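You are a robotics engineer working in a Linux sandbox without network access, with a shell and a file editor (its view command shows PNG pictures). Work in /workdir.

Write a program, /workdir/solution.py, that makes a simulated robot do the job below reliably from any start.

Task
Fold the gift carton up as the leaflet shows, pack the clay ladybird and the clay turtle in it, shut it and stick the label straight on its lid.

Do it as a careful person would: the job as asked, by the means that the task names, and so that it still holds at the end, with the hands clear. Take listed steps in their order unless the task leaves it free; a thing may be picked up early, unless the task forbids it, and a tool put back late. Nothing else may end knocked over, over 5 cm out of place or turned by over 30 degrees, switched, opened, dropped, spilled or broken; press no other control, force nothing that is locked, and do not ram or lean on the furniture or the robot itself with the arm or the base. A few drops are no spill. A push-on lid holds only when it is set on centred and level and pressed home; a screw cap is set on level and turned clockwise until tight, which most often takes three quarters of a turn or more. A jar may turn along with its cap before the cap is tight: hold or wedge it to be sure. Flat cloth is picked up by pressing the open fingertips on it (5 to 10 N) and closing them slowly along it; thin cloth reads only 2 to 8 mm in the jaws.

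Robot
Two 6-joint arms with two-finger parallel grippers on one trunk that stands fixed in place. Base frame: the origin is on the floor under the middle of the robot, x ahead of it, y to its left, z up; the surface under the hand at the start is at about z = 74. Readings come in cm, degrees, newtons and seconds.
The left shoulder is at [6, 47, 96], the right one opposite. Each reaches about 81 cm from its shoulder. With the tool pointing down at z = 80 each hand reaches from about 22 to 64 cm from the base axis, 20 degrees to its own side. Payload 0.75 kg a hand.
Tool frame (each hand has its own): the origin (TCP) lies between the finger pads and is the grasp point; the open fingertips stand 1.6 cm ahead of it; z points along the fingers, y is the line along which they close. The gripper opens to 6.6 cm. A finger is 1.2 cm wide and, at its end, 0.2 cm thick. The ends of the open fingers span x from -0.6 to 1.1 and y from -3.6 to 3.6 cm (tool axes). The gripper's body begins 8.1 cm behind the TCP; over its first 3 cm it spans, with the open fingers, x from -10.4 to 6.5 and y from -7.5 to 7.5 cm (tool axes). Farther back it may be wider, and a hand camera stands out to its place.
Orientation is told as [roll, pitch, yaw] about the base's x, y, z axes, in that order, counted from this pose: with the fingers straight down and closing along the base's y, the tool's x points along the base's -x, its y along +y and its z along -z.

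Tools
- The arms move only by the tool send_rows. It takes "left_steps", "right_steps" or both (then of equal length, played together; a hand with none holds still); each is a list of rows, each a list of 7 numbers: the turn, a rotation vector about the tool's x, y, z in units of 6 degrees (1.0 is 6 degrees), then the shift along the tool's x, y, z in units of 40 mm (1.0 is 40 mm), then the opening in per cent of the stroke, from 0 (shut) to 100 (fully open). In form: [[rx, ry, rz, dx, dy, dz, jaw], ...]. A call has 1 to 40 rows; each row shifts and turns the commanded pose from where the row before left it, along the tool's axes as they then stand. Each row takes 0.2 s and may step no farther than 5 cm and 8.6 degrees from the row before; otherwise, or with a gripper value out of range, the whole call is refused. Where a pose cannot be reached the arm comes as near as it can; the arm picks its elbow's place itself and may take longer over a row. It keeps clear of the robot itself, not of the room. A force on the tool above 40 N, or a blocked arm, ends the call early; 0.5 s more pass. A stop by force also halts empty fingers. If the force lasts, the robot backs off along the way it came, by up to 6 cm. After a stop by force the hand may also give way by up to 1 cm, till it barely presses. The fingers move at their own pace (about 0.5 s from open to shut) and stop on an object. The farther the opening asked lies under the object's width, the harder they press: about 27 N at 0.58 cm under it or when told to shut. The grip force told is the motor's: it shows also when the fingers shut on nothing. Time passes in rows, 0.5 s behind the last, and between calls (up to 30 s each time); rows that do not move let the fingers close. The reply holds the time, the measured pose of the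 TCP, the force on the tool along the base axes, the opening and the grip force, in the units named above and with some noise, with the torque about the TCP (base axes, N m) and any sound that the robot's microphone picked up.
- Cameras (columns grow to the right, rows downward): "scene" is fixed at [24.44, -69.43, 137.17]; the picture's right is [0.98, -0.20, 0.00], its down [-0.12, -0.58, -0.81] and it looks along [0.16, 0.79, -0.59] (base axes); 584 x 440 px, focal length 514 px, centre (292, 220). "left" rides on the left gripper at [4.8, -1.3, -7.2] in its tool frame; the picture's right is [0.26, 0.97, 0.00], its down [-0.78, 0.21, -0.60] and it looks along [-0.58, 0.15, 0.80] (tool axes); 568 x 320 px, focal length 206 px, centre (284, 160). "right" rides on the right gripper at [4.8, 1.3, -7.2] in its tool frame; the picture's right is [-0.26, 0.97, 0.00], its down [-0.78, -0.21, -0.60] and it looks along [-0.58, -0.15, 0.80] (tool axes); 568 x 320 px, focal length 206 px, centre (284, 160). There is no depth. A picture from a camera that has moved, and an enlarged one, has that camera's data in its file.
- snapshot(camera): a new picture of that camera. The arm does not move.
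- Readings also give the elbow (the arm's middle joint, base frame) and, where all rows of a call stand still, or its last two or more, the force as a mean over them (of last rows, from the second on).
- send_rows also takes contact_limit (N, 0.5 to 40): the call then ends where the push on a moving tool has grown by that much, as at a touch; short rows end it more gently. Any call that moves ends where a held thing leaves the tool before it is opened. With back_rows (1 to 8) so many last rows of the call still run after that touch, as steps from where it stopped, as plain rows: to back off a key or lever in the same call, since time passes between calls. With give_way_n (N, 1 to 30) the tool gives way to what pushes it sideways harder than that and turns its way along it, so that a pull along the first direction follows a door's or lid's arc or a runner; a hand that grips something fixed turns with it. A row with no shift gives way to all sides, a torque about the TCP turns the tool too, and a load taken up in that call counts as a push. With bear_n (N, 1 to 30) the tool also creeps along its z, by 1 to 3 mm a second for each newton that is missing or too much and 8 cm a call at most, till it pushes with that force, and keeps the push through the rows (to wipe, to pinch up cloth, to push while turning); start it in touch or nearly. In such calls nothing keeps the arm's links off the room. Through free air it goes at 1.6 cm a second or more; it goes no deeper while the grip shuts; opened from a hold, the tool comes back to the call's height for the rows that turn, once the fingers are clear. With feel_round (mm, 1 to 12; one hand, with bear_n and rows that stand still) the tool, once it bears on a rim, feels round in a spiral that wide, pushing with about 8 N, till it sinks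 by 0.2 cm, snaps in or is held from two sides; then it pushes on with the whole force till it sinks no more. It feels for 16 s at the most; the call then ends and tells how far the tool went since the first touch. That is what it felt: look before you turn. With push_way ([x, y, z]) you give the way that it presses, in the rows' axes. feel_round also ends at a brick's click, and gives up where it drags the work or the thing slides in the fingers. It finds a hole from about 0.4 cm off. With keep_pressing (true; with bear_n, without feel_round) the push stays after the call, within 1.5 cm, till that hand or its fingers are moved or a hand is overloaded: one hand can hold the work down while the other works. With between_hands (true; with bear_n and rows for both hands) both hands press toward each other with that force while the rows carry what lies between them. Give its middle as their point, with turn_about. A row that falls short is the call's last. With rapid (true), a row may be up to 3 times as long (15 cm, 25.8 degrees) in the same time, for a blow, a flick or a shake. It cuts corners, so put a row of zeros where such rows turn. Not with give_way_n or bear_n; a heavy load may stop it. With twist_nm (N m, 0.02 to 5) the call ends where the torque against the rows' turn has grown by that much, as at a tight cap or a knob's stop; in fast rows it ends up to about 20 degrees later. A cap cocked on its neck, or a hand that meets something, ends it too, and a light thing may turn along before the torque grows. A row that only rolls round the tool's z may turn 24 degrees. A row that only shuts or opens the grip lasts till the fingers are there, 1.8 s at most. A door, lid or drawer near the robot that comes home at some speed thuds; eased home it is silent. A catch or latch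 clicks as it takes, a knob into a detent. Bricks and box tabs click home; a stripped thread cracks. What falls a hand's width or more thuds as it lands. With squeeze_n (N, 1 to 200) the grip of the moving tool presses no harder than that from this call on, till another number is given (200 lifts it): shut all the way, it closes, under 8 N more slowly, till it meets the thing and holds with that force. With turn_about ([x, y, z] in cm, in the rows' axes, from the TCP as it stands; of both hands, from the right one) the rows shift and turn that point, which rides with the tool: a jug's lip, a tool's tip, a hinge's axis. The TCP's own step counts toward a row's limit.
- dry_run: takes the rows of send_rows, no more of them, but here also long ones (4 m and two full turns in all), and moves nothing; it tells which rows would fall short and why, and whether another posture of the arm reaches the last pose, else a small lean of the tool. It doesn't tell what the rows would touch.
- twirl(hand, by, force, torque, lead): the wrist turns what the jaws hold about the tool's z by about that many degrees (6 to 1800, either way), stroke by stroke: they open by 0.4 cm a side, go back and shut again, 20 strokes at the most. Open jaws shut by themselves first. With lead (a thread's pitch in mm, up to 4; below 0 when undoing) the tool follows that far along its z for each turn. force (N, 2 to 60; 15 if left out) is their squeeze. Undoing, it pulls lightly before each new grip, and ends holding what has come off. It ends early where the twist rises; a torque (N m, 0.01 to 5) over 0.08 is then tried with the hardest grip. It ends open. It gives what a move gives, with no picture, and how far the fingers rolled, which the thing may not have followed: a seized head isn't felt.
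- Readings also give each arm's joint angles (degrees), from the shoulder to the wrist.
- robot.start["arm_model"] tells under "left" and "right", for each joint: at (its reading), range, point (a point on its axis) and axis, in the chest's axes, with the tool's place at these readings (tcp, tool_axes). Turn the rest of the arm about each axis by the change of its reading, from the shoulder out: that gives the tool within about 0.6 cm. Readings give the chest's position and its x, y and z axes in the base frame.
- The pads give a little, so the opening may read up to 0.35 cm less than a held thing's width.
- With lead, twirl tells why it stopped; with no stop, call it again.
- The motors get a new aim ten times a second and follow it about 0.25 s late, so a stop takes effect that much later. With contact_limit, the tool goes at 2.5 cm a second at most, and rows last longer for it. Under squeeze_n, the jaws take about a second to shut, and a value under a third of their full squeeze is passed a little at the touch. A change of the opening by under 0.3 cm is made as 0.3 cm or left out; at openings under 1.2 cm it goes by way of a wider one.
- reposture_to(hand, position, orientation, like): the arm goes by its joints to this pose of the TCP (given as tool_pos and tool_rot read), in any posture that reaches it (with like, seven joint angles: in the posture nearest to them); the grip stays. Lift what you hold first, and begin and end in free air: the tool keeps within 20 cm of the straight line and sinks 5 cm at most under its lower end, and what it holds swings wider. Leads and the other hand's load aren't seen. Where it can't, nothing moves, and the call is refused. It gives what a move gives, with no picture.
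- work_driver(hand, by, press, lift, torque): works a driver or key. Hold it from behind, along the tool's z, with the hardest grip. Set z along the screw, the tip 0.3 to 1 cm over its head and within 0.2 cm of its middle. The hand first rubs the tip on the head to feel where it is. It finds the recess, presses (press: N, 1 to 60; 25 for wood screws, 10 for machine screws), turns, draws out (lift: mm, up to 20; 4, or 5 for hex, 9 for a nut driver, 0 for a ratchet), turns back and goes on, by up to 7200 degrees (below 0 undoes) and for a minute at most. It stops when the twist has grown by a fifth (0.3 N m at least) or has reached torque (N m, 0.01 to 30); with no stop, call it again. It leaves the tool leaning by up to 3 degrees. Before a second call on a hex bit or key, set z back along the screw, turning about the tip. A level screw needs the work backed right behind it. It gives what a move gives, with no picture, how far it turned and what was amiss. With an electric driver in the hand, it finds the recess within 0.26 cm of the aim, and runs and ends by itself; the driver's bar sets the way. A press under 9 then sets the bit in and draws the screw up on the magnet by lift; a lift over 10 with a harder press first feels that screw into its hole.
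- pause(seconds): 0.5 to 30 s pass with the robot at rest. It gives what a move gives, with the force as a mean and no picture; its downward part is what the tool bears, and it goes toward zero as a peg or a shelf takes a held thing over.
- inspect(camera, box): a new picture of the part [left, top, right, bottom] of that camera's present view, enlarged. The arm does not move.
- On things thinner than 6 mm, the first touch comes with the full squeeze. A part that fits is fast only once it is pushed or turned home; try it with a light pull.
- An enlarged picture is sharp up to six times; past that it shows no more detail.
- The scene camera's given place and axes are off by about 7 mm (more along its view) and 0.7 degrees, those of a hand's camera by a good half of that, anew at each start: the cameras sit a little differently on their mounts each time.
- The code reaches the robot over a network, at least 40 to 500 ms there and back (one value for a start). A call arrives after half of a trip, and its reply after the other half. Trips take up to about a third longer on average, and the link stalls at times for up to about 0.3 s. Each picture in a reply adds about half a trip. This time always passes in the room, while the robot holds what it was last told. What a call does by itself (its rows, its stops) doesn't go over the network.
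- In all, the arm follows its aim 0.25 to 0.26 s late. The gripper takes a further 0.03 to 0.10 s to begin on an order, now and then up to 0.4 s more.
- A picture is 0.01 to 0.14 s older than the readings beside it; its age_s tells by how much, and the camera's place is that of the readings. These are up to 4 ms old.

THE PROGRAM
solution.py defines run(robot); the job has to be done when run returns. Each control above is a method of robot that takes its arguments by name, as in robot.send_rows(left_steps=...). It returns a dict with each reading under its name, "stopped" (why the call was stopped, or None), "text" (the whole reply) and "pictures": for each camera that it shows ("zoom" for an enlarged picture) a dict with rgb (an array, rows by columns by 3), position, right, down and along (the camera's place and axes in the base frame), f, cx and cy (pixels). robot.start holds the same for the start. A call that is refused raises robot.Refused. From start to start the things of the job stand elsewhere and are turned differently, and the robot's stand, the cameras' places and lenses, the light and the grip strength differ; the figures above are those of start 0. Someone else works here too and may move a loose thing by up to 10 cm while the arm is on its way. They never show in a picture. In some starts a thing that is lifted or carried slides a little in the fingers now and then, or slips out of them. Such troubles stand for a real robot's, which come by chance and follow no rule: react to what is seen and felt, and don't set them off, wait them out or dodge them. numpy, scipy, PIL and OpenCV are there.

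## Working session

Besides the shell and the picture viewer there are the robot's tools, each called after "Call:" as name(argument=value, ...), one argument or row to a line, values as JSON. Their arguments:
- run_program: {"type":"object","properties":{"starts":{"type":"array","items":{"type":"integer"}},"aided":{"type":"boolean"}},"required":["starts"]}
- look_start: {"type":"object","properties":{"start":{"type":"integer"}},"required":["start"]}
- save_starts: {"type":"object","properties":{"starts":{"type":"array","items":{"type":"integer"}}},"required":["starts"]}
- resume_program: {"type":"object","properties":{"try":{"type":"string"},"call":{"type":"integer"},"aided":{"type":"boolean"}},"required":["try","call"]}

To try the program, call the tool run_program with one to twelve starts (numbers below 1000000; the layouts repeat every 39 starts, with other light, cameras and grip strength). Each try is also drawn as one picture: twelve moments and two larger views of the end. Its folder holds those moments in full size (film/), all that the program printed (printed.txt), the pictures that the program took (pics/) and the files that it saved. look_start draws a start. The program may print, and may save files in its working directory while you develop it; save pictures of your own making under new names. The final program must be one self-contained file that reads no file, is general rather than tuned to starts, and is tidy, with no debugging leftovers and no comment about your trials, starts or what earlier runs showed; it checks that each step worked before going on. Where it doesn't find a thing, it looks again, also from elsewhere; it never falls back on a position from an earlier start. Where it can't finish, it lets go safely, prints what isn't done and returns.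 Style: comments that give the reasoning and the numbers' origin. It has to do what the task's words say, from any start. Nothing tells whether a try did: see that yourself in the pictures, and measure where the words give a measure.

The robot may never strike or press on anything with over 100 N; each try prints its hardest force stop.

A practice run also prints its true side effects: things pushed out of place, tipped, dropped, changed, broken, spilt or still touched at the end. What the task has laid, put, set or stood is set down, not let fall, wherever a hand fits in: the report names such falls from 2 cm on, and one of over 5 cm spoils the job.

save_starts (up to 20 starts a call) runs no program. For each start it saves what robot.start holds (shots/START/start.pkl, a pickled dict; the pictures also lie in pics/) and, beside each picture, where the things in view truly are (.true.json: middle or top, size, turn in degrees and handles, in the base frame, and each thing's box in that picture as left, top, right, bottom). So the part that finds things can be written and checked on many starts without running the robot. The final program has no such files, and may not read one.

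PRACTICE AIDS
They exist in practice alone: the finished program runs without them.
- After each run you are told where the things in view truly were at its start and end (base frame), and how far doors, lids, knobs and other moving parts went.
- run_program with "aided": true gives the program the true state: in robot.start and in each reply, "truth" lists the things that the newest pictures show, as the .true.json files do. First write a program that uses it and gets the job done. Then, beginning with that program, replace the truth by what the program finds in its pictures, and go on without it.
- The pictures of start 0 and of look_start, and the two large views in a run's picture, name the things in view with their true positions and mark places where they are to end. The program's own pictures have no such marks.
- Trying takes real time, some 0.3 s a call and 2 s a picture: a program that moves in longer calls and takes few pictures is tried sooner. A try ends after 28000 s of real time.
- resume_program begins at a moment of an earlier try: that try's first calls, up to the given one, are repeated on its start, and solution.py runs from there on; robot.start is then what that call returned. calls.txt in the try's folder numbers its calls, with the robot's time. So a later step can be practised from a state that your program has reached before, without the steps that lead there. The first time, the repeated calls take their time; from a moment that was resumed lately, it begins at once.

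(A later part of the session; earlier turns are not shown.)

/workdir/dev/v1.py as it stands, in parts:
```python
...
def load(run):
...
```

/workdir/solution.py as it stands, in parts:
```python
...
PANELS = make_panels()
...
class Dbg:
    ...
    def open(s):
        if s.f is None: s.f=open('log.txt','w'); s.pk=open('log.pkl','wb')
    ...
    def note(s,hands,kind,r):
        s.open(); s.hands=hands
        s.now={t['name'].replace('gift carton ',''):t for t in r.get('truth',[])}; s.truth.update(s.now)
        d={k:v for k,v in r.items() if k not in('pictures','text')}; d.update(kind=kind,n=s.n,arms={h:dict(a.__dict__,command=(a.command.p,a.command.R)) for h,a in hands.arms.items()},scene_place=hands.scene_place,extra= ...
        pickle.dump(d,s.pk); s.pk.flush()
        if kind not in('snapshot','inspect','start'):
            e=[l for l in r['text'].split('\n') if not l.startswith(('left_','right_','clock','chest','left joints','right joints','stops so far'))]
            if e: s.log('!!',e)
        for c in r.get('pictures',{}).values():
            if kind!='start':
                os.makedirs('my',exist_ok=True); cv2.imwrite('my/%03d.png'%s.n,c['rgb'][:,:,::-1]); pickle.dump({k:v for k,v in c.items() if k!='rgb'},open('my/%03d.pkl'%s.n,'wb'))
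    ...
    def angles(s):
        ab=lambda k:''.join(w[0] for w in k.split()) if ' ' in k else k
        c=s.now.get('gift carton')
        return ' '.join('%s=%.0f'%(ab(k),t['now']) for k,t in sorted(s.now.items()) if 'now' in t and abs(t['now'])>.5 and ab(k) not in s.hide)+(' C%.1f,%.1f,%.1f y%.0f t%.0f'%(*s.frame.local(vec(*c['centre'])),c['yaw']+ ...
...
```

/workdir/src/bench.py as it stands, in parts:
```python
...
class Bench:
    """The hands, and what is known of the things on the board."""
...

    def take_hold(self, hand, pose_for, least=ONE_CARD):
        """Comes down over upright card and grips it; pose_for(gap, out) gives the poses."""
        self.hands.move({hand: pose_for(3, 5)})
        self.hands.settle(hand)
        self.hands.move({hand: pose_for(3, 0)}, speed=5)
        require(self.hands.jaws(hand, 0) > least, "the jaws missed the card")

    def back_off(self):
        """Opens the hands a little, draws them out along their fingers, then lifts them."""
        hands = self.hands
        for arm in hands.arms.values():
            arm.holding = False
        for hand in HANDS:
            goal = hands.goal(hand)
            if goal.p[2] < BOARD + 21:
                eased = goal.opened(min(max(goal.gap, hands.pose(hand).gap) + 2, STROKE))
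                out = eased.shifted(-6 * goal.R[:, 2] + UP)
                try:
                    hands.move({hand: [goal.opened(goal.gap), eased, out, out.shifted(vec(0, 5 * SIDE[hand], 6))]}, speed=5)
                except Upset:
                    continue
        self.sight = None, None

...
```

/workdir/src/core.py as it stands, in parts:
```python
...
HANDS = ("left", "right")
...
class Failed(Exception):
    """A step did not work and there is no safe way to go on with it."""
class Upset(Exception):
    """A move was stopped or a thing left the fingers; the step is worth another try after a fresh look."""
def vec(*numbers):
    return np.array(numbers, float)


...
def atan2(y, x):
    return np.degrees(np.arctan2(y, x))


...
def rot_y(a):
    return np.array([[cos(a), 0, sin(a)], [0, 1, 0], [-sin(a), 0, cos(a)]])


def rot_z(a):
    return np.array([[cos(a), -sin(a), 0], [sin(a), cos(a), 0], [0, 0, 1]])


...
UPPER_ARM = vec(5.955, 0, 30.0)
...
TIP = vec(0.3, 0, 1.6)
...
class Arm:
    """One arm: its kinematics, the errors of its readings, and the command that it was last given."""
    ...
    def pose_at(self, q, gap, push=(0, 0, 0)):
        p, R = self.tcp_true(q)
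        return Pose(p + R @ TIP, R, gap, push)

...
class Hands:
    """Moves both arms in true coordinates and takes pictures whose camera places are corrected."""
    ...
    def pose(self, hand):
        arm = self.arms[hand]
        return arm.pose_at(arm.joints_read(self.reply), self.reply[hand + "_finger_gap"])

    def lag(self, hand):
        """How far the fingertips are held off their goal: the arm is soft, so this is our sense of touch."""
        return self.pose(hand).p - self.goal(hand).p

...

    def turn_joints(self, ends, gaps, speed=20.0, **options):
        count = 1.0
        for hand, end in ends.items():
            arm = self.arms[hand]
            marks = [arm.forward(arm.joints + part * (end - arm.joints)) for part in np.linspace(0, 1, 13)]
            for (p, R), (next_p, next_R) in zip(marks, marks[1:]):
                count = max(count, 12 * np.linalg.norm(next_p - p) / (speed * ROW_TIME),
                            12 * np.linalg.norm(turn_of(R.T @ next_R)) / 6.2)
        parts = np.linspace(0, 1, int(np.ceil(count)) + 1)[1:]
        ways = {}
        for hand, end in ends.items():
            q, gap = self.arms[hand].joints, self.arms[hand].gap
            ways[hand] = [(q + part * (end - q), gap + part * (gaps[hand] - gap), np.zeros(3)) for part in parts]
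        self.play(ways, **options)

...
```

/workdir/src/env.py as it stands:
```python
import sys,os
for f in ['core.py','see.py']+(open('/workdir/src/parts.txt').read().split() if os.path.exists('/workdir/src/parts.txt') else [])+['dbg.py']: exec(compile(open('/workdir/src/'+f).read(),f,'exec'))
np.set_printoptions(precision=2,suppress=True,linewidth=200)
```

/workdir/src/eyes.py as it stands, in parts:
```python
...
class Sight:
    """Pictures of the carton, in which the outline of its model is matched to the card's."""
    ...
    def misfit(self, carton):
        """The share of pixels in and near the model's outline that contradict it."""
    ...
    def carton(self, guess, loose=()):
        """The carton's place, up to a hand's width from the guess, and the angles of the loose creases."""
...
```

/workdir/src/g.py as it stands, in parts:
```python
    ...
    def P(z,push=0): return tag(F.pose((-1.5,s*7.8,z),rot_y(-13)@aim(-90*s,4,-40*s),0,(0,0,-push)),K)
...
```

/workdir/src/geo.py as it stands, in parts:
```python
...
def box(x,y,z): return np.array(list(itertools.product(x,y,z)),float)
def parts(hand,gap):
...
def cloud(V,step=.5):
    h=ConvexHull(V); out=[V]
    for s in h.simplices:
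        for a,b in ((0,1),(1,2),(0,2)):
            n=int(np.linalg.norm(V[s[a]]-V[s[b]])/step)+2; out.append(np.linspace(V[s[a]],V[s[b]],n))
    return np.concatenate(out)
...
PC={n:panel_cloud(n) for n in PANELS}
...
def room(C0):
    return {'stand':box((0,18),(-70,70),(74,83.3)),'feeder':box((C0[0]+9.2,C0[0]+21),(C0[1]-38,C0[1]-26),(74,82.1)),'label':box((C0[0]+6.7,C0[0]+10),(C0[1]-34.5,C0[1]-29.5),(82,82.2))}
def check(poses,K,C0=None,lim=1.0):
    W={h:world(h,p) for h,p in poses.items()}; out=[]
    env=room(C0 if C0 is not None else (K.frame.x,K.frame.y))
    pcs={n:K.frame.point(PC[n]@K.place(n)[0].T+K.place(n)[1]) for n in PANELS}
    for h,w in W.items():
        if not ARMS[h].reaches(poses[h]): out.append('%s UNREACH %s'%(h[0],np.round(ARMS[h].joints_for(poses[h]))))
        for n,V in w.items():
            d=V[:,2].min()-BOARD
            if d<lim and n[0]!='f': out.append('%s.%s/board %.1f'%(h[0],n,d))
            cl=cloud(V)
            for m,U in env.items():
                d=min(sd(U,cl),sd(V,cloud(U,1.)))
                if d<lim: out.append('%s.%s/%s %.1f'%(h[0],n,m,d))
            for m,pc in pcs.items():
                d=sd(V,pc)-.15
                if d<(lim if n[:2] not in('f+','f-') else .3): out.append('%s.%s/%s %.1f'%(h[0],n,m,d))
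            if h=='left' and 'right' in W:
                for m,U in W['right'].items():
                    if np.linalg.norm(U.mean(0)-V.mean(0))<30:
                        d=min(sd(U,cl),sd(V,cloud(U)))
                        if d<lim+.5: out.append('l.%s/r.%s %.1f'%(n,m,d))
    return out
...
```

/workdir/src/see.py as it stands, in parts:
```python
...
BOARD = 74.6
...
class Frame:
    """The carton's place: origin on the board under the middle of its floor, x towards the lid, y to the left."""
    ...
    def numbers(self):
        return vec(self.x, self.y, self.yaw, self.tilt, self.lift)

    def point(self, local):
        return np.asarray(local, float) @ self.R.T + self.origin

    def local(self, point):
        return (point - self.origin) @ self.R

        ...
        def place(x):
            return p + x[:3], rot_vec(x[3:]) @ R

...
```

```bash
cd /workdir/src; mkdir -p old; mv x*.py g.py lab.py lab050.py core_old.py see_old.py dry.py old/; cp dbg.py old/dbg_old.py
cat > dbg.py <<'EOF'

import pickle, os, time, copy, sys
NAMES={'front':'front wall','back':'back wall','lid':'lid','tuck':'tuck flap'}
for _s in HANDS: NAMES.update({_s+' front ear':_s+' front ear',_s+' back ear':_s+' back ear',_s+' wing':_s+' lid wing',_s+' outer':_s+' outer wall',_s+' rim':_s+' wall top',_s+' inner':_s+' inner wall'})
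def _ab(k): return ''.join(w[0] for w in k.split()) if ' ' in k else k
def _f(v,k=1): return ' '.join('%.*f'%(k,x) for x in v)
def plain(o):
    if type(o).__name__ in('Arm','Pose','Frame','Carton','Camera','Hands','Bench'):
        return {'__c':type(o).__name__,**{k:plain(v) for k,v in o.__dict__.items() if k not in('robot','reply','sight')}}
    if isinstance(o,dict): return {k:plain(v) for k,v in o.items()}
    if isinstance(o,(list,tuple)): return type(o)(plain(v) for v in o)
    if isinstance(o,np.ndarray) and o.ndim==3 and o.size>1e4: return cv2.imencode('.png',np.clip(o+.5,0,255).astype(np.uint8))[1].tobytes()
    return o
def rich(o):
    if isinstance(o,dict) and '__c' in o:
        c=globals()[o['__c']]; x=c.__new__(c); x.__dict__.update({k:rich(v) for k,v in o.items() if k!='__c'}); return x
    if isinstance(o,dict): return {k:rich(v) for k,v in o.items()}
    if isinstance(o,(list,tuple)): return type(o)(rich(v) for v in o)
    if isinstance(o,bytes): return cv2.imdecode(np.frombuffer(o,np.uint8),1).astype(np.float32)
    return o
def true_place(now):
    c=now.get('gift carton')
    ys=[atan2(v['axis'][1],v['axis'][0]) for k,v in now.items() if k in('front wall','back wall','left outer wall','right outer wall') and 'axis' in v]
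    if c: return vec(*c['centre'],(c['yaw']+135)%90-45 if 'yaw' in c else np.mean([(y+45)%90-45 for y in ys]),c.get('tilt',0))
class Dbg:
    def __init__(s): s.n=0; s.truth={}; s.now={}; s.f=None; s.last={}; s.resume=None; s.stop=None; s.bench=None
    def log(s,*a):
        if s.f is None: s.f=open('log.txt','w')
        print(s.n,*[_f(np.ravel(x),2) if isinstance(x,(np.ndarray,float,np.floating)) else x for x in a],file=s.f,flush=True)
    def where(s):
        f=sys._getframe(1); out=[]
        while f and len(out)<1:
            n=f.f_code.co_name
            if n[0] not in'_<' and n not in('play','move','swing','turn_joints','jaws','settle','call','look','where','state','require','take_hold'): out.append('%s+%d'%(n,f.f_lineno-f.f_code.co_firstlineno))
            f=f.f_back
        return '<'.join(out)
    def note(s,kind,r):
        s.now={t['name'].replace('gift carton ',''):t for t in r.get('truth',[])}; s.truth.update(s.now)
        if kind not in('snapshot','inspect','start'):
            e=[l for l in r['text'].split('\n') if not l.startswith(('left_','right_','clock','chest','left joints','right joints','stops so far'))]
            if e: s.log('!!',' / '.join(e)[:230])
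        if kind!='start':
            for c in r.get('pictures',{}).values(): cv2.imwrite('my/%03d.jpg'%s.n,c['rgb'][:,:,::-1])
    def state(s,H,hs):
        F=s.bench.carton.frame if s.bench and s.bench.carton else Frame(0,0,0)
        A={_ab(k):t['now'] for k,t in sorted(s.now.items()) if 'now' in t}
        ch={k:v for k,v in A.items() if abs(v-s.last.get(k,0))>1.5}; s.last.update(ch)
        t=' '.join('%s=%.0f'%kv for kv in ch.items()); c=true_place(s.now)
        if c is not None and np.any(abs(c-s.last.get('C',0))>(.15,.15,.15,1,1)): s.last['C']=c; t+=' C[%s]'%_f(c)
        s.log(s.where(),*['%s[%s|%s|g%.2f]'%(h[0],_f(F.local(H.pose(h).p)),_f(H.lag(h)),H.reply[h+'_finger_gap']) for h in hs],t)
    def save(s,kind,**d): pickle.dump(plain(dict(d,truth=s.now,alltruth=s.truth,n=s.n,where=s.where())),open('my/%s_%03d.pkl'%(kind,s.n),'wb'))
DBG=Dbg()
def hook():
    os.makedirs('my',exist_ok=True)
    def wrap(c,name):
        def deco(f):
            o=getattr(c,name) if not isinstance(c,dict) else c[name]
            def _w(*a,**k): return f(o,*a,**k)
            c.__setitem__(name,_w) if isinstance(c,dict) else setattr(c,name,_w)
        return deco
    G=globals()
    @wrap(Hands,'call')
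    def _(o,H,control,**kw):
        DBG.n+=1
        try: r=o(H,control,**kw)
        except H.robot.Refused as e: DBG.log('!! REFUSED',control,str(e)[:200]); raise
        DBG.note(control,r); return r
    @wrap(Hands,'play')
    def _(o,H,ways,*a,**k):
        try: o(H,ways,*a,**k)
        finally: DBG.state(H,list(ways))
    @wrap(Hands,'jaws')
    def _(o,H,h,*a,**k):
        r=o(H,h,*a,**k); DBG.state(H,[h]); return r
    def _up(s,*a): Exception.__init__(s,*a); DBG.log('##',type(s).__name__,DBG.where(),str(a[0])[:200])
    Upset.__init__=Failed.__init__=_up
    @wrap(Sight,'carton')
    def _(o,S,guess,loose=(),*a,**k):
        t=time.process_time(); K=o(S,guess,loose,*a,**k); c=true_place(DBG.now)
        DBG.log('>> fit %.1fs'%(time.process_time()-t),_f(K.frame.numbers[:3]),'moved',_f((K.frame.numbers-guess.frame.numbers)[:3]),'' if c is None else 'err '+_f(K.frame.numbers[:3]-c[[0,1,3]],2),'mis %.3f'%S.misfit(K),
                *['%s %.0f/%.0f'%(_ab(n),K.angles[n],DBG.truth.get(NAMES[n],{}).get('now',-99)) for n in loose])
        DBG.save('fit',cameras=S.cameras,guess=guess,loose=list(loose),found=K); return K
    @wrap(G,'find_animal')
    def _(o,c,name,*a):
        r=o(c,name,*a); t=DBG.truth.get('clay '+name)
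        DBG.log('>>',name,r[0] and _f(r[0].numbers[:3]),r[1],t and 'true '+_f([*t['centre'],t.get('yaw',0)])); DBG.save('animal',camera=c,name=name); return r
    @wrap(G,'find_label')
    def _(o,c,plane,reach):
        r=o(c,plane,reach); t=DBG.truth.get('label'); DBG.log('>> label',r,t and 'true '+_f([*plane.local(vec(*t['centre'])),t.get('yaw',0)-plane.yaw],2)); DBG.save('label',camera=c,plane=plane,reach=reach); return r
    @wrap(Bench,'attempt')
    def _(o,B,step,*a):
        DBG.bench=B; name=' '.join((step.__name__,)+a); DBG.log('== STEP',name,'t=%.0f'%B.hands.reply['clock'],time.strftime('%T')); DBG.save('state',bench=B,step=name)
        if name==DBG.stop: raise Failed('debug stop')
        return o(B,step,*a)
    if DBG.resume:
        d=rich(pickle.load(open('/workdir/runs/%s/my/state_%03d.pkl'%DBG.resume,'rb'))); DBG.n=d['n']; DBG.truth=d['alltruth']
        STEPS[:]=STEPS[[' '.join((s[1].__name__,)+s[2:]) for s in STEPS].index(d['step']):]
        def _init(B,robot):
            B.__dict__.update(d['bench'].__dict__); B.hands.robot=robot; B.hands.reply=robot.start; B.sight=None,None
        Bench.__init__=_init
_run=run
def run(robot):
    hook(); DBG.note('start',robot.start); _run(robot); DBG.log('== END t=%.0f'%DBG.bench.hands.reply['clock'],time.strftime('%T'))
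EOF
cat > build.sh <<'EOF'
#!/bin/bash
# build.sh [python line]  e.g. build.sh "DBG.resume=('053_start3',120); DBG.stop='fold_sides'"
cd /workdir/src; (cat core.py see.py $(cat parts.txt) dbg.py; echo "$1") > ../solution.py; python3 -m py_compile ../solution.py
EOF
cat > dry.py <<'EOF'
# offline run of the whole job with perfect arms: reach + clearance. usage: dry.py starts...
import sys; sys.path.insert(0,'/workdir/src')
import env,geo,traceback
from geo import *
LAY=pickle.load(open('/workdir/dev/lay.pkl','rb')); ST={}; OUT={}
def hull(V): return ConvexHull(V).equations
PARTS={}
def hparts(h,gap):
    k=(h,round(gap*2))
    if k not in PARTS: PARTS[k]={n:(cloud(V-TIP,.8),hull(V-TIP)) for n,V in parts(h,k[1]/2).items()}
    return PARTS[k]
FORE=cloud(box((-2.5,2.5),(-3,3),(0,30)),1.5),hull(box((-2.5,2.5),(-3,3),(0,30)))
def dist(e,P): return (P@e[:,:3].T+e[:,3]).max(1).min()
def chk(qs,gaps,free):
    B=ST['B']; out={}; W={}
    for h in HANDS:
        a=B.hands.arms[h]; q=qs[h]; p=a.pose_at(q,gaps[h]); W[h]={n:(c@p.R.T+p.p,e,p.R,p.p) for n,(c,e) in hparts(h,gaps[h]).items()}
        up=rot_z(q[0])@rot_y(q[1]); fo=up@rot_y(q[2]); el=a.shoulder+up@UPPER_ARM; W[h]['fore']=(FORE[0]@fo.T+el,FORE[1],fo,el)
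    R=dict(ST['room'])
    for n,F in B.animals.items():
        if n not in B.done and n!=ST.get('held'): V=F.point(box((-2.7,2.7),(-2,2),(0,1.8))); R[n]=(cloud(V,1.5),hull(V))
    K=B.carton
    if K is not ST.get('K'): ST['K']=K; ST['pc']=np.concatenate([K.frame.point(PC[n][::2]@K.place(n)[0].T+K.place(n)[1]) for n in PANELS])
    for h in ST['moving']:
        for n,(c,e,Rm,p) in W[h].items():
            if n[:2] not in('f+','f-') or free: out[h[0]+'.'+n+'/board']=c[:,2].min()-BOARD
            for m,(mc,me) in R.items():
                d=dist(me,c)
                if d<8: out[h[0]+'.'+n+'/'+m]=min(d,dist(e,(mc-p)@Rm))-(2.3 if m=='stand' else 0)
            if free: out[h[0]+'.'+n+'/carton']=dist(e,(ST['pc']-p)@Rm)
    for n,(c,e,Rm,p) in W['left'].items():
        for m,(c2,e2,R2,p2) in W['right'].items():
            if np.linalg.norm(c.mean(0)-c2.mean(0))<26: out['l.%s/r.%s'%(n,m)]=min(dist(e,(c2-p)@Rm),dist(e2,(c-p2)@R2))-.5
    return out
def play(H,ways,hold=0,**o):
    st=traceback.extract_stack(); free=st[-2].name=='turn_joints'
    w=next(f for f in st[::-1] if f.filename not in('core.py',__file__) and f.name not in('take_hold',)); tag='%s:%d'%(w.name,w.lineno)
    if w.name in('survey','view_of','back_off'): w=next(f for f in st[::-1] if f.filename not in('core.py','bench.py',__file__)); tag+='<%s:%d'%(w.name,w.lineno)
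    n=max(map(len,ways.values())); ST['moving']=list(ways); ST['t']+=.2*(n+hold)+.8; last=None
    def rec(k,v): d=OUT.setdefault(tag,{}).setdefault(k,{}); d[ST['s']]=min(v,d.get(ST['s'],99))
    for i in range(n):
        for h,way in ways.items():
            a=H.arms[h]; q,g,push=way[min(i,len(way)-1)]
            if abs(q-a.joints).max()>40: rec(h[0]+' JUMP',-abs(q-a.joints).max())
            a.joints,a.gap,a.push=q,g,push
            for k,m in (('q1',70-q[1]),('q2lo',q[2]-25),('q2hi',174-q[2]),('q3',165-abs(q[3])),('q4lo',q[4]+102),('q4hi',123-q[4]),('q4=0',abs(q[4])-8),('q5',172-abs(q[5]))):
                if m<0: rec(h[0]+' '+k,m)
        qs={h:H.arms[h].joints for h in HANDS}; Q=np.r_[qs['left'],qs['right']]
        if i==n-1 or last is None or abs(Q-last).max()>5:
            last=Q
            for k,v in chk(qs,{h:H.arms[h].gap for h in HANDS},free).items():
                if v<.7: rec(k,v)
def reposture(H,h,q): pass
def jaws(H,h,g,**k): H.arms[h].gap=g; ST['t']+=1.5; return 3.7 if k.get('squeeze')==5 else .9
Hands.play=play; Hands.reposture=reposture; Hands.jaws=jaws; Arm.learn=lambda *a:None; Hands.pose=Hands.goal
for m in ('look','call','settle'): setattr(Hands,m,lambda *a,**k:None)
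Sight.__init__=lambda *a:None; Bench.match=lambda B,*a,**k:B.carton; Bench.glance=lambda *a:None
_sv=Bench.survey
def survey(B,*a,**k): B.sight=None,None; return _sv(B,*a,**k)
Bench.survey=survey
env.require=lambda *a:None
def find_animal(c,name):
    t=LAY[ST['s']]['clay '+name]
    return ST['B'].animals.get(name) or Frame(*t['centre'][:2],t.get('yaw',0)),True
env.find_animal=find_animal
_pu=env.pick_up
def pick_up(B,name): ST['held']=name; return _pu(B,name)
env.pick_up=pick_up
env.find_label=lambda c,plane,reach:(np.r_[plane.local(vec(ST['C'][0]+10.5,ST['C'][1]-32,82.1))[:2],0] if reach[0]>20 else np.zeros(3))
env.calibrate=lambda H:Frame(*ST['C'],0)
_pr=env.press_rim
def press_rim(B,h): _pr(B,h); B.hands.clicks+=1
env.press_rim=press_rim
class Robot:
    class Refused(Exception): pass
for s in map(int,sys.argv[1:]):
    r=Robot(); r.start=pickle.load(open('/workdir/shots/%d/start.pkl'%s,'rb')); B=Bench(r); C=LAY[s]['gift carton']['centre'][:2]
    rm=room(C); rm['leaflet']=box((C[0]+31,C[0]+40),(C[1]-16,C[1]+16),(74,95))
    ST.update(B=B,s=s,C=C,t=0,room={m:(cloud(V,1.5),hull(V)) for m,V in rm.items()})
    for _,step,*a in env.STEPS: ST['held']=None; step(B,*a)
for tag,d in OUT.items():
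    print(tag,'; '.join('%s %.1f@%d'%(k,min(v.values()),min(v,key=v.get))+('x%d'%len(v) if len(v)>1 else '') for k,v in d.items())[:300])
print('t',ST['t'])
EOF
python3 - <<'EOF'
import pickle
L=pickle.load(open('/workdir/dev/lay.pkl','rb'))
print({k:v for k,v in L[3].items() if k in('gift carton','clay turtle','label')}); print(list(L[3]))
print([(s,n) for s in L for n in('gift carton','clay turtle','clay ladybird') if n not in L[s]])
EOF
time python3 dry.py 3 | tail -40
```

```text
{'gift carton': {'name': 'gift carton', 'centre': [33.5, 0.1, 74.7], 'size': [16.6, 9.8, 0.3], 'yaw': -90.0, 'tilt': 0, 'foot_top_z': [74.6, 74.9], 'box': [67, 0, 183, 29]}, 'clay turtle': {'name': 'clay turtle', 'centre': [49.0, 34.8, 75.5], 'size': [5.8, 4.2, 1.8], 'yaw': -90.0, 'tilt': 0, 'foot_top_z': [74.6, 76.4], 'box': [308, 109, 336, 129]}, 'label': {'name': 'label', 'centre': [43.9, -32.0, 82.1], 'size': [5.0, 7.5, 0.0], 'yaw': -90.0, 'tilt': 0, 'foot_top_z': [82.1, 82.2]}}
['gift carton', 'clay ladybird', 'gift carton inside', 'clay turtle', 'label', 'gift carton right outer wall', 'gift carton right wall top', 'gift carton right inner wall', 'gift carton right front ear', 'gift carton right back ear', 'gift carton front wall', 'gift carton back wall', 'blue craft board', 'gift carton left inner wall', 'gift carton right lid wing', 'gift carton left wall top']
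[]
overfold_walls:85 l.rail/stand 0.5@3; l.d405/stand -1.3@3
overfold_walls:86 l.d405/stand -1.5@3
overfold_walls:87 l.d405/stand -1.5@3
both_to:94 l.d405/stand 0.1@3; r.d405/feeder 0.5@3; l.rail/stand 0.2@3
overfold_walls:106 l.rail/stand 0.2@3; r.d405/feeder -0.4@3
fold_ear:136 l.rail/stand 0.2@3; r.rail/stand 0.2@3
fold_ear:137 l.rail/stand -1.3@3; r.rail/stand -1.3@3; r.rail/feeder 0.1@3; r.wrist/feeder 0.3@3
fold_ear:139 l.rail/stand -1.6@3; r.rail/stand -1.5@3; r.rail/feeder 0.7@3; r.wrist/feeder 0.2@3
roll_side:224 r.d405/stand 0.1@3; l.rail/r.rail 0.0@3; l.d405/stand 0.1@3
pinch_right_side:280 r.d405/stand 0.2@3; l.rail/r.rail 0.7@3
pinch_right_side:281 l.rail/r.rail 0.7@3
pinch_right_side:283 l.rail/r.rail 0.4@3
pinch_right_side:284 r.d405/stand 0.2@3; l.rail/r.rail 0.4@3
pinch_right_side:287 l.rail/r.rail 0.5@3
pinch_right_side:289 r.d405/stand 0.2@3; l.rail/r.rail 0.6@3
close_left_side:299 r.d405/stand 0.5@3
close_left_side:301 r.d405/stand 0.2@3
latch_side:247 l.d405/stand 0.2@3; r.d405/stand 0.2@3
latch_side:249 l.d405/stand 0.1@3; r.d405/stand 0.1@3
latch_side:251 l.d405/stand 0.3@3; r.d405/stand 0.3@3
press_rim:239 l.d405/r.d405 -1.8@3
press_rim:241 l.d405/r.d405 -1.9@3
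back_off:111<fold_sides:336 l.d405/r.d405 -1.7@3
set_down:88 l.d405/stand -0.4@3
set_down:92 l.d405/stand -0.1@3
anchor:17 r.cam/stand -0.2@3; l.cam/stand -0.2@3
weigh_anchor:23 r.cam/stand -0.2@3
peel_label:178 r.wrist/stand 0.2@3
peel_label:180 r.wrist/stand 0.3@3; r.f+/feeder 0.6@3; r.f+/label 0.3@3; r.f-/label -0.0@3
peel_label:184 r.f+/feeder 0.7@3; r.f+/label 0.1@3; r.f-/label -0.4@3
t 701.2000000000004
real	0m6.568s
user	0m6.554s
sys	0m0.091s
```

```bash
cd /workdir/src; grep -n "def press" -A8 old/x15.py old/x14.py | cut -c1-220; (python3 dry.py $(seq 0 38) > ../dev/dry.txt 2>&1 &)
```

```text
(no output)
```

```bash
cd /workdir/src; grep -n -i "rim\|7\.8" old/x15.py old/x14.py | cut -c1-240
```

```text
old/x15.py:28:def flap(K,h,a,phi): rim=min(max(phi-10,phi/2),82); return K.folded({h+' outer':a,h+' rim':rim,h+' inner':phi-rim})
old/x15.py:45:    return K.folded({h+' '+n:90 for n in ('outer','rim','inner','back ear','front ear')})
old/x15.py:52:    def P(z,push=0): return tag(F.pose((-1.5,s*7.8,z),rot_y(-13)@aim(-90*s,4,-40*s),0,(0,0,-push)),K)
old/x14.py:29:    s=SIDE[h]; o=OTHER[h]; F=K.frame; O,T,I=(h+' '+n for n in('outer','rim','inner')); first=K.angles[o+' outer']<45
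old/x14.py:30:    def flap(a,phi): rim=min(max(phi-10,phi/2),82); return K.folded({O:a,T:rim,I:phi-rim})
old/x14.py:53:    def P(z,push=0): return tag(F.pose((-1.5,s*7.8,z),rot_y(-13)@aim(-90*s,0,180),0,(0,0,-push)),K)
```

```bash
cd /workdir/src; sed -n 1,12p old/x15.py | cut -c1-220; sed -n 44,66p old/x15.py | cut -c1-240; grep -n -i "press\|click" ../runs/042_start3/log.txt | cut -c1-220
```

```text
def grip(K,hand,wall,gap=0,out=0,psi=36,cam=1,push=(0,0,0),r=4.3):
    s=SIDE[hand]; d=PANELS[wall].out; u=K.place(wall)[0]@d
    b=cos(psi)*vec(0,s,0)+sin(psi)*u
    return tag(K.frame.pose(K.spot(wall,d[0]*(4.9+r),s*6.5)+out*b,tool(b,cam=cam*u),gap,push),K)
def ear(H,K,hand,wall):
    s=SIDE[hand]; d=PANELS[wall].out[0]; name='%s %s ear'%(hand,wall); F=K.frame; R=aim(-90*s,58,0)
    def at(a,gap,r=2.9,off=-.5,out=0):
        k=K.folded({name:a}); return tag(finger(F,k.spot(name,d*7.2,s*(8+r),off)+out*vec(0,s*.8,.8),aim(-90*s,58,d*s*np.interp(a,(30,90),(25,0))),gap,(-d,0,0)),k)
    H.swing({hand:at(0,0,off=-2.3,out=5).shifted(3*UP)},cocked=[hand]); H.move({hand:at(0,0,off=-2.3,out=3)}); H.settle(hand); H.look(hand)
    H.move({hand:[at(0,0,off=-2.3),at(30,0),at(55,1,3.4,0)]},speed=5); DBG.state('e55',hand); H.move({hand:[at(70,3,3.3,0),at(90,5.5,3.1,-.2)]},speed=5); DBG.state('e90',hand)
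    H.move({hand:[at(110,5.5,off=-.2),at(130,5,off=-.2)]},speed=4); DBG.state('e130',hand)
    def pinch(gap,y=5.6,a=160): return tag(finger(F,K.spot(wall,d*7.2,s*y,-.15),R,gap,(d,0,0)),K.folded({name:a}))
    H.jaws(h,0); DBG.state('pinched',h)
    return K.folded({h+' '+n:90 for n in ('outer','rim','inner','back ear','front ear')})
def latch(H,K,h):
    s=SIDE[h]; F=K.frame
    H.move({h:clamp(K,h,z=1.5)}); H.jaws(h,0,3); DBG.state('eased',h)
    H.move({h:clamp(K,h,z=.6)},speed=2); DBG.state('drag',h)
    H.jaws(h,2); DBG.state('opened',h)
    H.move({h:H.goal(h).shifted(-8*H.goal(h).R[:,2])}); DBG.state('out',h)
    def P(z,push=0): return tag(F.pose((-1.5,s*7.8,z),rot_y(-13)@aim(-90*s,4,-40*s),0,(0,0,-push)),K)
    H.move({h:P(8.5)}); H.move({h:[P(6.4),P(6.3,20)]},speed=3,hold=2); DBG.state('pressed',h); H.move({h:[P(6.4),P(9)]}); DBG.state('off',h)
def run(robot):
    H,F=resume(robot,'041_start3',168); K=Carton(F,DBG.extra['angles']).folded({'back':91,'left back ear':92}); assume(flap(K,'right',47,0)); DBG.hide='lbe lfe llw'.split()
    K=roll_over(H,K,'right'); H.move({'right':clamp(K,'right',z=1.7,push=6)})
    H.move({'left':[by_ear(K,'left'),by_ear(K,'left',3),by_ear(K,'left',3,6)]}); DBG.state('alone')
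    def nudge(x,z): return F.pose((x,4.5,z),rot_y(-12)@aim(-90,25,90))
    H.move({'left':[nudge(-8,8.5),nudge(-8,4.5)]}); H.move({'left':nudge(-5.3,4.5)},speed=4); DBG.state('nudged'); K=K.folded({'front':90}); assume(K)
    H.move({'left':[nudge(-7,4.5),nudge(-7,9)]}); DBG.state('square')
    high=Carton(Frame(F.x,F.y,F.yaw,0,4.5),K.angles)
    H.swing({'left':under(K,'left',0,0,52,23,7)}); H.move({'right':clamp(high,'right',z=1.7,lean=4),'left':under(K,'left',0,0,52,23,2.2)},speed=5); H.look('left'); H.look('scene'); DBG.state('lifted')
    H.move({'left':tag(under(K,'left',0,0,52,19,2.2),high)},speed=4)
    H.move({'left':under(K,'left',15,10,52,18.8,-1),'right':[clamp(K,'right',z=1.7),clamp(K,'right',z=1.7,push=10)]},speed=4); DBG.state('down')
    raise_flap(H,K,'left'); K=roll_over(H,K,'left'); mark(H,'both'); latch(H,K,'left')
    H.move({'left':H.goal('left').shifted((0,8,5))}); latch(H,K,'right'); H.move({'right':H.goal('right').shifted((0,-8,5))}); true_carton(H); DBG.state('end'); mark(H,'sides')
21:199 !! ['heard: click']
22:199 pressed l[-1.58 8.15 6.22] lag[-0.08 0.35 -0.08] F[2 0 22] g0.00 | fw=81 liw=98 low=89 lwt=81 rbe=89 rfe=89 riw=107 row=90 rwt=73 C0.4,0.1,0.1 y-1 t0
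28:208 !! ['heard: click']
29:208 pressed r[-1.52 -8.26 6.04] lag[-0.01 -0.46 -0.26] F[6 6 23] g0.00 | bw=89 fw=89 lwt=82 lid=1 rbe=89 rfe=89 riw=85 rlw=1 row=90 rwt=95 C0.4,0.2,0.5 y0 t2
```

```bash
cd /workdir/src; sed -i "s/t.get('yaw',0)-plane.yaw/t.get('yaw',0)+90-plane.yaw/" dbg.py; ./build.sh; cat > ../dev/last.sh <<'EOF'
#!/bin/bash
# last.sh [run] : events of a run
cd /workdir; R=$(ls -d runs/${1}* | tail -1); echo $R $(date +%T); grep -E "==|##|!!|>>" $R/log.txt | cut -c1-${W:-170} | tail -${2:-70}; tail -5 $R/printed.txt | cut -c1-300
EOF
```

```text
(no output)
```

Call:
run_program(
  starts=[3],
  aided=true,
)

```text
start 3: the program ran to its end; ended at 361 s after 147 calls; force stops 0; side effects: none; picture: runs/053_start3/film.png
truly, at the start (base frame, cm): gift carton middle [33.5, 0.1, 74.7], turned -90.0 degrees; clay ladybird middle [50.1, 21.9, 75.5], turned -81.0 degrees; gift carton inside top [33.9, 0.1, 74.9], turned -90.0 degrees; clay turtle middle [49.0, 34.8, 75.5], turned -90.0 degrees; label middle [43.9, -32.0, 82.1], turned -90.0 degrees; gift carton right outer wall middle [33.4, -11.2, 74.7], turned to 0.0 degrees (shut 90.0, open 0.0); gift carton right wall top middle [33.4, -14.5, 74.7], turned to -0.0 degrees (shut 90.0, open 0.0); gift carton right inner wall middle [33.4, -17.7, 74.7], turned to -0.0 degrees (shut 90.0, open 0.0); gift carton right front ear middle [25.7, -10.0, 74.7], turned to -0.0 degrees (shut 90.0, open 0.0); gift carton right back ear middle [41.1, -10.1, 74.7], turned to 0.0 degrees (shut 90.0, open 0.0); gift carton front wall middle [25.7, 0.1, 74.7], turned to 0.0 degrees (shut 90.0, open 0.0); gift carton back wall middle [41.4, 0.0, 74.7], turned to -0.0 degrees (shut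 90.0, open 0.0); blue craft board middle [41.0, 0.0, 74.3], turned -90.0 degrees; gift carton left inner wall middle [33.6, 17.8, 74.7], turned to -0.0 degrees (shut 90.0, open 0.0); gift carton right lid wing middle [49.0, -9.3, 74.7], turned to 0.0 degrees (shut 90.0, open 0.0); gift carton left wall top middle [33.5, 14.6, 74.7], turned to -0.0 degrees (shut 90.0, open 0.0)
truly, at the end (base frame, cm): gift carton middle [33.2, 1.5, 74.7], turned -97.0 degrees; clay ladybird middle [50.1, 21.9, 75.5], turned -81.0 degrees; gift carton inside top [33.6, 1.5, 74.9], turned -97.0 degrees; clay turtle middle [49.0, 34.8, 75.5], turned -90.0 degrees; label middle [43.7, -35.1, 82.1], turned -78.0 degrees; gift carton left lid wing middle [47.1, 9.2, 81.6], turned to 0.0 degrees (shut 90.0, open 0.0); label feeder middle [48.2, -34.1, 78.3], turned -78.0 degrees; gift carton left back ear middle [41.2, 10.8, 76.7], turned to -1.0 degrees (shut 90.0, open 0.0); gift carton left wall top middle [34.9, 16.0, 74.8], turned to 0.6 degrees (shut 90.0, open 0.0); gift carton left outer wall middle [34.5, 12.8, 74.8], turned to 0.7 degrees (shut 90.0, open 0.0); gift carton left inner wall middle [35.3, 19.2, 74.9], turned to 0.4 degrees (shut 90.0, open 0.0); gift carton left front ear middle [26.7, 12.5, 74.8], turned to 1.3 degrees (shut 90.0, open 0.0); gift carton lid middle [46.0, 0.0, 81.7], turned to -9.8 degrees (shut 90.0, open 0.0); gift carton tuck flap middle [51.9, -0.7, 85.9], turned to -0.0 degrees (shut 90.0, open 0.0); gift carton back wall middle [40.1, 0.7, 76.8], turned to 45.0 degrees (shut 90.0, open 0.0); gift carton front wall middle [25.4, 2.5, 74.8], turned to 1.1 degrees (shut 90.0, open 0.0)
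truly, parts that move: gift carton right outer wall turns from 90 (shut) to 0 (open) degrees: 0 at the start, 0 to 0.1 on the way, 0 at the end; gift carton right wall top turns from 90 (shut) to 0 (open) degrees: -0 at the start, -0 to -0 on the way, 0 at the end; gift carton right inner wall turns from 90 (shut) to 0 (open) degrees: -0 at the start, -0 to -0 on the way, 0 at the end; gift carton right front ear turns from 90 (shut) to 0 (open) degrees: -0 at the start, -0 to 0.1 on the way, 0.1 at the end; gift carton right back ear turns from 90 (shut) to 0 (open) degrees: 0 at the start, 0 to 54.4 on the way, 26.4 at the end; gift carton front wall turns from 90 (shut) to 0 (open) degrees: 0 at the start, 0 to 1.4 on the way, 1.1 at the end; gift carton back wall turns from 90 (shut) to 0 (open) degrees: -0 at the start, -0 to 89.9 on the way, 45 at the end; gift carton left inner wall turns from 90 (shut) to 0 (open) degrees: -0 at the start, -0 to 0.4 on the way, 0.4 at the end
Stopped: the finger slipped off the ear's edge. Not done: fold up the front and back wall, fold in the left ears, fold in the right ears, fold the side walls, pack the ladybird, pack the turtle, bend the tuck flap and the left wing, bend the right wing, shut the lid, stick the label on, see that the label is straight.
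```

```bash
cd /workdir; cut -c1-210 runs/053_start3/log.txt | sed -n 6,75p
```

```text
16 calibrate+19 l[34.6 3.9 11.0|0.1 -0.1 0.0|g6.59] r[41.2 -13.1 12.0|-0.1 -0.0 -0.0|g6.59] 
19 calibrate+19 l[39.7 13.9 13.8|0.0 -0.0 -0.2|g6.59] r[33.3 -6.0 13.0|-0.0 -0.1 0.0|g6.59] 
22 survey+4 l[-0.1 18.4 21.5|0.0 0.0 -0.2|g6.59] r[0.0 -18.4 21.5|-0.1 0.0 -0.2|g6.59] 
24 >> fit 0.0s 33.5 0.1 -0.4 moved 0.0 0.0 0.1 err 0.02 -0.04 -0.36 mis 0.010
25 >> ladybird None False true 50.1 21.9 75.5 -81.0
26 view_of+9 l[11.3 29.6 24.4|0.1 0.1 -0.0|g6.59] 
27 >> ladybird 50.2 22.1 103.3 True true 50.1 21.9 75.5 -81.0
28 view_of+9 l[17.5 22.9 14.4|0.0 -0.2 0.0|g6.59] 
29 >> ladybird 50.2 22.1 100.1 True true 50.1 21.9 75.5 -81.0
30 >> turtle None False true 49.0 34.8 75.5 -90.0
31 view_of+9 l[11.2 29.6 24.3|-0.1 0.1 -0.1|g6.59] 
32 >> turtle 49.2 34.9 91.0 True true 49.0 34.8 75.5 -90.0
33 view_of+9 l[16.3 36.2 14.5|0.2 0.1 0.1|g6.59] 
34 >> turtle 49.2 35.0 89.8 True true 49.0 34.8 75.5 -90.0
34 == STEP clear_the_way ladybird t=74 16:39:44
34 == STEP clear_the_way turtle t=74 16:39:44
34 == STEP fold_walls t=74 16:39:44
35 survey+4 l[-0.3 18.4 21.5|-0.2 -0.0 -0.2|g6.59] r[-0.1 -18.6 21.7|-0.2 -0.2 0.0|g6.59] 
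37 >> fit 0.1s 33.5 0.1 -0.5 moved 0.0 0.0 -0.1 err 0.02 -0.04 -0.48 mis 0.010 front -2/0 back 0/-0
38 pry_up_back_wall+26 r[15.7 -24.7 33.9|-0.0 -0.1 0.0|g6.59] 
40 pry_up_back_wall+26 r[8.5 -12.4 10.2|0.2 -0.3 -0.8|g6.59] l[1.7 1.0 5.0|0.2 -0.0 0.0|g0.00] 
42 pry_up_back_wall+28 r[8.3 -12.2 3.9|-0.0 -0.2 -0.6|g6.59] l[1.6 0.9 1.8|0.1 -0.1 0.3|g0.00] 
43 pry_up_back_wall+29 l[1.6 0.9 1.7|0.1 -0.1 0.2|g0.00] r[8.4 -12.1 4.0|0.0 -0.1 -0.6|g6.59] 
44 pry_up_back_wall+29 l[1.6 0.9 1.7|0.1 -0.1 0.2|g0.00] r[8.4 -12.1 4.0|0.0 -0.1 -0.5|g6.59] 
45 pry_up_back_wall+30 l[1.4 1.2 0.2|-0.1 0.2 -0.2|g0.00] 
46 pry_up_back_wall+31 r[8.1 -10.9 3.0|-0.2 0.2 -0.1|g6.51] l[1.4 1.3 0.2|-0.1 0.3 -0.2|g0.00] 
47 pry_up_back_wall+34 r[7.5 -10.8 3.2|-0.8 -0.0 -1.4|g6.59] rbe=4
48 pry_up_back_wall+34 r[7.5 -10.5 4.1|-0.8 -0.6 -1.9|g6.59] rbe=13
49 pry_up_back_wall+36 r[8.1 -11.2 4.8|-0.2 -0.1 -0.9|g6.59] l[1.4 1.4 0.2|-0.1 0.4 -0.2|g0.00] rbe=0 C[33.4 0.3 74.7 0.0 0.0]
50 pry_up_back_wall+37 r[9.7 -10.8 3.0|0.7 -0.7 -0.1|g6.55] 
51 pry_up_back_wall+38 r[9.2 -4.6 3.4|-1.1 1.3 0.2|g6.59] l[1.3 1.5 0.2|-0.2 0.5 -0.2|g0.00] 
52 pry_up_back_wall+41 r[8.7 -5.2 4.4|-0.8 0.6 -0.3|g6.59] l[1.3 1.5 0.2|-0.2 0.5 -0.2|g0.00] 
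53 pry_up_back_wall+41 r[2.1 -5.6 5.2|-2.0 0.9 -0.3|g6.59] l[1.3 1.5 0.2|-0.2 0.5 -0.2|g0.00] 
54 pry_up_back_wall+42 r[6.8 -6.6 3.6|-0.1 -0.1 -0.4|g0.00] 
54 ## Upset pry_up_back_wall+43 the jaws missed the back wall
55 back_off+11 l[0.2 7.7 12.8|-0.1 -0.1 -0.2|g2.00]  C[33.1 0.6 74.7 1.0 0.0]
56 back_off+11 r[8.6 -16.4 13.1|-0.0 -0.0 -1.0|g2.00] 
57 survey+4 r[14.6 -17.5 40.9|0.2 0.4 -0.9|g6.59] 
59 survey+4 l[-0.2 18.5 21.5|-0.0 0.1 -0.2|g6.59] r[-0.1 -18.4 21.6|-0.2 0.0 -0.1|g6.59] 
61 >> fit 0.1s 33.2 0.6 0.5 moved -0.3 0.6 1.0 err 0.00 0.12 -0.48 mis 0.010 front -2/0 back 0/-0
62 pry_up_back_wall+26 r[15.8 -25.4 33.3|0.2 0.1 -0.7|g6.59] 
64 pry_up_back_wall+26 r[8.3 -12.1 10.9|0.0 -0.0 -0.1|g6.59] l[1.4 1.0 5.1|-0.1 -0.0 0.1|g0.00] 
66 pry_up_back_wall+28 r[8.0 -12.1 4.3|-0.3 -0.1 -0.2|g6.59] l[1.6 0.9 1.8|0.1 -0.1 0.3|g0.00] 
67 pry_up_back_wall+29 l[1.5 1.0 1.5|0.0 0.0 0.0|g0.00] r[8.1 -12.0 4.4|-0.2 0.0 -0.1|g6.59] 
68 pry_up_back_wall+29 r[8.3 -12.0 4.5|-0.0 0.0 -0.0|g6.59] 
69 pry_up_back_wall+30 l[1.4 1.3 0.2|-0.1 0.3 -0.2|g0.00] 
70 pry_up_back_wall+31 r[8.1 -10.9 3.0|-0.2 0.1 -0.1|g6.59] l[1.4 1.3 0.2|-0.1 0.3 -0.2|g0.00] 
71 pry_up_back_wall+34 r[7.6 -10.9 3.5|-0.7 -0.1 -1.2|g6.59] rbe=6
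72 pry_up_back_wall+34 r[7.6 -10.5 4.4|-0.7 -0.6 -1.6|g6.59] rbe=16
73 pry_up_back_wall+36 r[8.0 -11.3 4.8|-0.3 -0.2 -0.9|g6.59] l[1.4 1.3 0.2|-0.1 0.3 -0.2|g0.00] rbe=3
74 pry_up_back_wall+37 r[9.3 -10.3 3.0|0.3 -0.3 -0.1|g6.51] rbe=8
75 pry_up_back_wall+38 r[9.9 -5.6 3.0|-0.4 0.2 -0.1|g6.59] l[1.3 1.4 0.2|-0.2 0.4 -0.2|g0.00] bw=10 rbe=32 C[33.0 0.8 74.7 1.0 0.0]
76 pry_up_back_wall+41 r[9.0 -5.8 3.6|-0.5 -0.0 -1.1|g6.59] l[1.3 1.4 0.2|-0.2 0.4 -0.2|g0.00] bw=17 rbe=30
77 pry_up_back_wall+41 r[3.6 -6.8 5.0|-0.5 -0.3 -0.5|g6.59] l[1.3 1.4 0.2|-0.2 0.4 -0.2|g0.00] bw=64 rbe=14
78 pry_up_back_wall+42 r[6.5 -6.8 3.3|-0.4 -0.3 -0.6|g0.30] bw=57 lid=-24 rbe=6 rlw=20
79 pry_up_back_wall+45 l[1.5 1.1 7.7|-0.0 0.1 -0.3|g0.00]  C[33.3 0.9 74.8 0.0 1.0]
80 overfold_walls+8 l[17.6 24.5 35.9|0.0 0.0 -0.1|g6.59] 
82 overfold_walls+8 l[1.2 19.4 21.5|-0.3 -0.0 -0.5|g6.59] 
83 overfold_walls+13 r[11.3 -10.1 7.7|-0.1 -0.1 -1.3|g0.22] bw=28 lid=-26 C[39.7 0.3 80.8 -23.0 3.0]
84 overfold_walls+15 l[-1.9 16.8 9.6|-0.0 0.0 -0.1|g6.59] rlw=18
85 overfold_walls+16 l[-0.6 9.2 8.7|-0.3 0.3 -0.5|g6.59] 
86 overfold_walls+17 l[-0.6 9.2 8.5|-0.2 0.2 -0.7|g0.22] bw=34 C[39.9 0.3 81.5 -23.0 9.0]
87 !! stopped in row 16 (left hand): the held thing left the tool; the commanded pose is now the measured one
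90 both_to+5 l[5.0 6.1 8.4|-0.4 0.2 -0.6|g0.00] r[13.3 -8.0 9.3|-0.1 -0.1 -0.5|g0.18] bw=26 lid=-10 rbe=5 rlw=7 C[39.0 -0.1 79.9 -2.0 13.0]
93 both_to+5 l[7.2 6.1 13.3|-0.4 0.3 -0.7|g0.00] r[10.3 -7.5 5.5|0.1 -0.3 -0.9|g0.22] bw=90 rbe=7 C[39.0 0.0 75.4 0.0 4.0]
95 both_to+5 l[-4.6 6.2 4.2|-0.4 0.3 -0.5|g0.00] r[7.2 -7.3 4.3|0.2 -0.1 -0.0|g0.22] bw=77 C[34.7 0.3 74.9 1.0 1.0]
96 overfold_walls+36 l[-6.3 14.5 15.6|-0.3 0.1 -0.4|g4.00] 
97 overfold_walls+36 r[6.4 -14.4 14.9|-0.1 -0.1 -0.9|g4.03] bw=46 rbe=9 C[31.7 0.5 74.7 -12.0 0.0]
98 survey+4 l[13.6 17.9 41.6|-0.0 0.1 -1.0|g6.40] r[13.7 -18.1 41.1|0.4 -0.0 -0.8|g6.59] 
101 survey+4 l[-0.3 18.5 21.2|-0.3 0.1 -0.5|g6.40] r[-0.3 -18.4 21.6|-0.3 0.0 -0.1|g6.59] 
```

```bash
cd /workdir; cat dev/dry.txt
```

```text
pry_up_back_wall:50 l.d405/stand -0.4@23x16; r.d405/stand 0.5@9x2
pry_up_back_wall:52 l.d405/stand -1.3@15x16; l.rail/stand 0.7@9
pry_up_back_wall:53 l.d405/stand -1.3@15x16; l.rail/stand 0.7@9; r.d405/stand 0.6@19
pry_up_back_wall:58 l.d405/stand -1.3@15x16; l.rail/stand 0.7@9; r.d405/stand 0.5@9x2
pry_up_back_wall:60 l.d405/stand -1.3@15x16; l.rail/stand 0.7@9
pry_up_back_wall:63 l.d405/stand -1.3@15x16; l.rail/stand 0.7@9
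pry_up_back_wall:67 l.d405/stand -1.3@15x16; l.rail/stand 0.7@9
overfold_walls:78 l.f+/carton 0.1@12x9
overfold_walls:83 r.d405/feeder -0.2@22x12; r q1 -8.2@4x4; r q2lo -3.3@4; r.d405/label 0.6@4
overfold_walls:85 l.d405/stand -1.3@5x39; l.rail/stand 0.4@34x20
overfold_walls:86 l.d405/stand -1.5@16x39
overfold_walls:87 l.d405/stand -1.5@12x39
both_to:94 l.d405/stand 0.1@4x39; r.d405/feeder -1.2@4x24; l.rail/stand 0.2@20x39; r.d405/label 0.6@4; r q1 -2.6@4x7
overfold_walls:106 l.rail/stand 0.2@8x39; r.d405/feeder -1.9@5x31; r.d405/label -0.1@4x7
fold_ear:136 l.rail/stand 0.2@38x39; r.rail/stand 0.2@5x39
fold_ear:137 l.rail/stand -1.4@12x39; r.rail/stand -1.4@0x39; r.rail/feeder -1.8@4x26; r.cam/feeder 0.1@22x10; r.wrist/feeder -0.2@4x24; r.f-/feeder -0.3@4; r.wrist/label 0.5@4
fold_ear:139 l.rail/stand -1.6@26x39; r.rail/stand -1.6@8x39; r.rail/feeder -2.1@4x25; r.wrist/feeder -0.8@4x24; r.f-/feeder 0.3@4; r.wrist/label 0.2@4
pinch_right_side:273 r.f-/label -0.1@9x10; r.rail/label -0.2@19x16; r.wrist/label 0.3@9x3
raise_flap:190 r.rail/label -0.2@9x4
roll_side:224 r.d405/stand 0.1@32x39; l.rail/r.rail 0.0@37x39; l.d405/stand 0.1@12x39
pinch_right_side:280 r.d405/stand 0.2@31x39; l.rail/r.rail 0.7@22x39
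pinch_right_side:281 l.rail/r.rail 0.7@26x39
pinch_right_side:283 l.rail/r.rail 0.4@24x39
pinch_right_side:284 r.d405/stand 0.2@31x39; l.rail/r.rail 0.4@24x39
pinch_right_side:287 l.rail/r.rail 0.5@24x39
pinch_right_side:289 r.d405/stand 0.2@31x39; l.rail/r.rail 0.6@10x39
close_left_side:299 r.d405/stand 0.5@20x39
close_left_side:301 r.d405/stand 0.2@31x39
latch_side:247 l.d405/stand 0.2@1x39; r.d405/stand 0.2@17x39
latch_side:249 l.d405/stand 0.1@29x39; r.d405/stand 0.1@1x39
latch_side:251 l.d405/stand 0.3@35x39; r.d405/stand 0.3@1x39
press_rim:239 l.d405/r.d405 -1.8@20x39
press_rim:241 l.d405/r.d405 -1.9@34x39
back_off:111<fold_sides:336 l.d405/r.d405 -1.7@11x39
set_down:88 l.d405/stand -0.4@26x39; l q4=0 -3.9@12x3; l q5 -6.4@27
set_down:92 l.d405/stand -0.1@26x39; l q4=0 -1.2@12x2; l q5 -6.6@27
pick_up:78 l.f+/stand 0.4@0; l.rail/stand 0.2@0x2; l.d405/leaflet -0.8@8; l.d405/stand 0.5@15
anchor:17 r.cam/stand -0.2@1x39; l.cam/stand -0.2@14x39
weigh_anchor:23 r.cam/stand -0.2@17x39
peel_label:178 r.rail/stand -0.8@19x16; r.wrist/stand -1.2@9x36; r.d405/stand 0.5@19
peel_label:180 r.wrist/stand -1.2@19x36; r.f-/label -0.0@35x39; r.f+/feeder 0.6@33x39; r.f+/label 0.3@6x39; r.rail/stand 0.4@9x2
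peel_label:184 r.f+/feeder 0.7@33x39; r.f+/label 0.1@16x39; r.f-/label -0.4@33x39; r.wrist/stand -0.4@19x16
survey:49<take_stock:250 r q2lo -1.5@1
roll_side:221 l q5 -6.4@1x12
roll_side:222 l q5 -7.9@16x12; l JUMP -359.1@1x9
bend_wing:66 r q4=0 -3.5@31x12; r JUMP -80.6@4x11
press_floor:89 r q5 -6.7@4x7
press_floor:90 r q5 -5.2@4x7; r.rail/board 0.7@17x7; l q5 -7.3@4x8
back_off:111<fold_ears:155 r.rail/board 0.7@17x7; l q5 -7.3@4x8; r.cam/feeder 0.5@27x3
bend_wing:69 r JUMP -48.0@31x8
pack:122 l.d405/carton -1.4@29x10; l.d405/leaflet -0.8@8; l.rail/carton -0.8@30x7; l.cam/carton 0.3@25
pick_up:71 l.d405/leaflet -0.8@8x2
pick_up:76 l.d405/leaflet -0.8@8
pick_up:82 l.d405/leaflet -0.8@8; l.rail/stand 0.7@15
pry_up_back_wall:56 r.d405/stand 0.3@9x3
pry_up_back_wall:59 r.d405/stand 0.4@19x3
pinch_right_side:272 r.rail/label 0.6@9x5
pinch_right_side:274 r.f-/label 0.6@9; r.rail/label 0.6@9; r.wrist/label 0.3@9x3
pinch_right_side:275 r.rail/label 0.3@9x3; r.wrist/label 0.6@9x3
peel_label:177 r.rail/stand 0.7@19x2
fold_ear:142 r.cam/feeder 0.5@27x3
clear_the_way:109 l q5 -6.4@27
clear_the_way:112 l q5 -6.8@27
survey:49<fold_walls:110 l q5 -1.2@27
t 717.8000000000005
```

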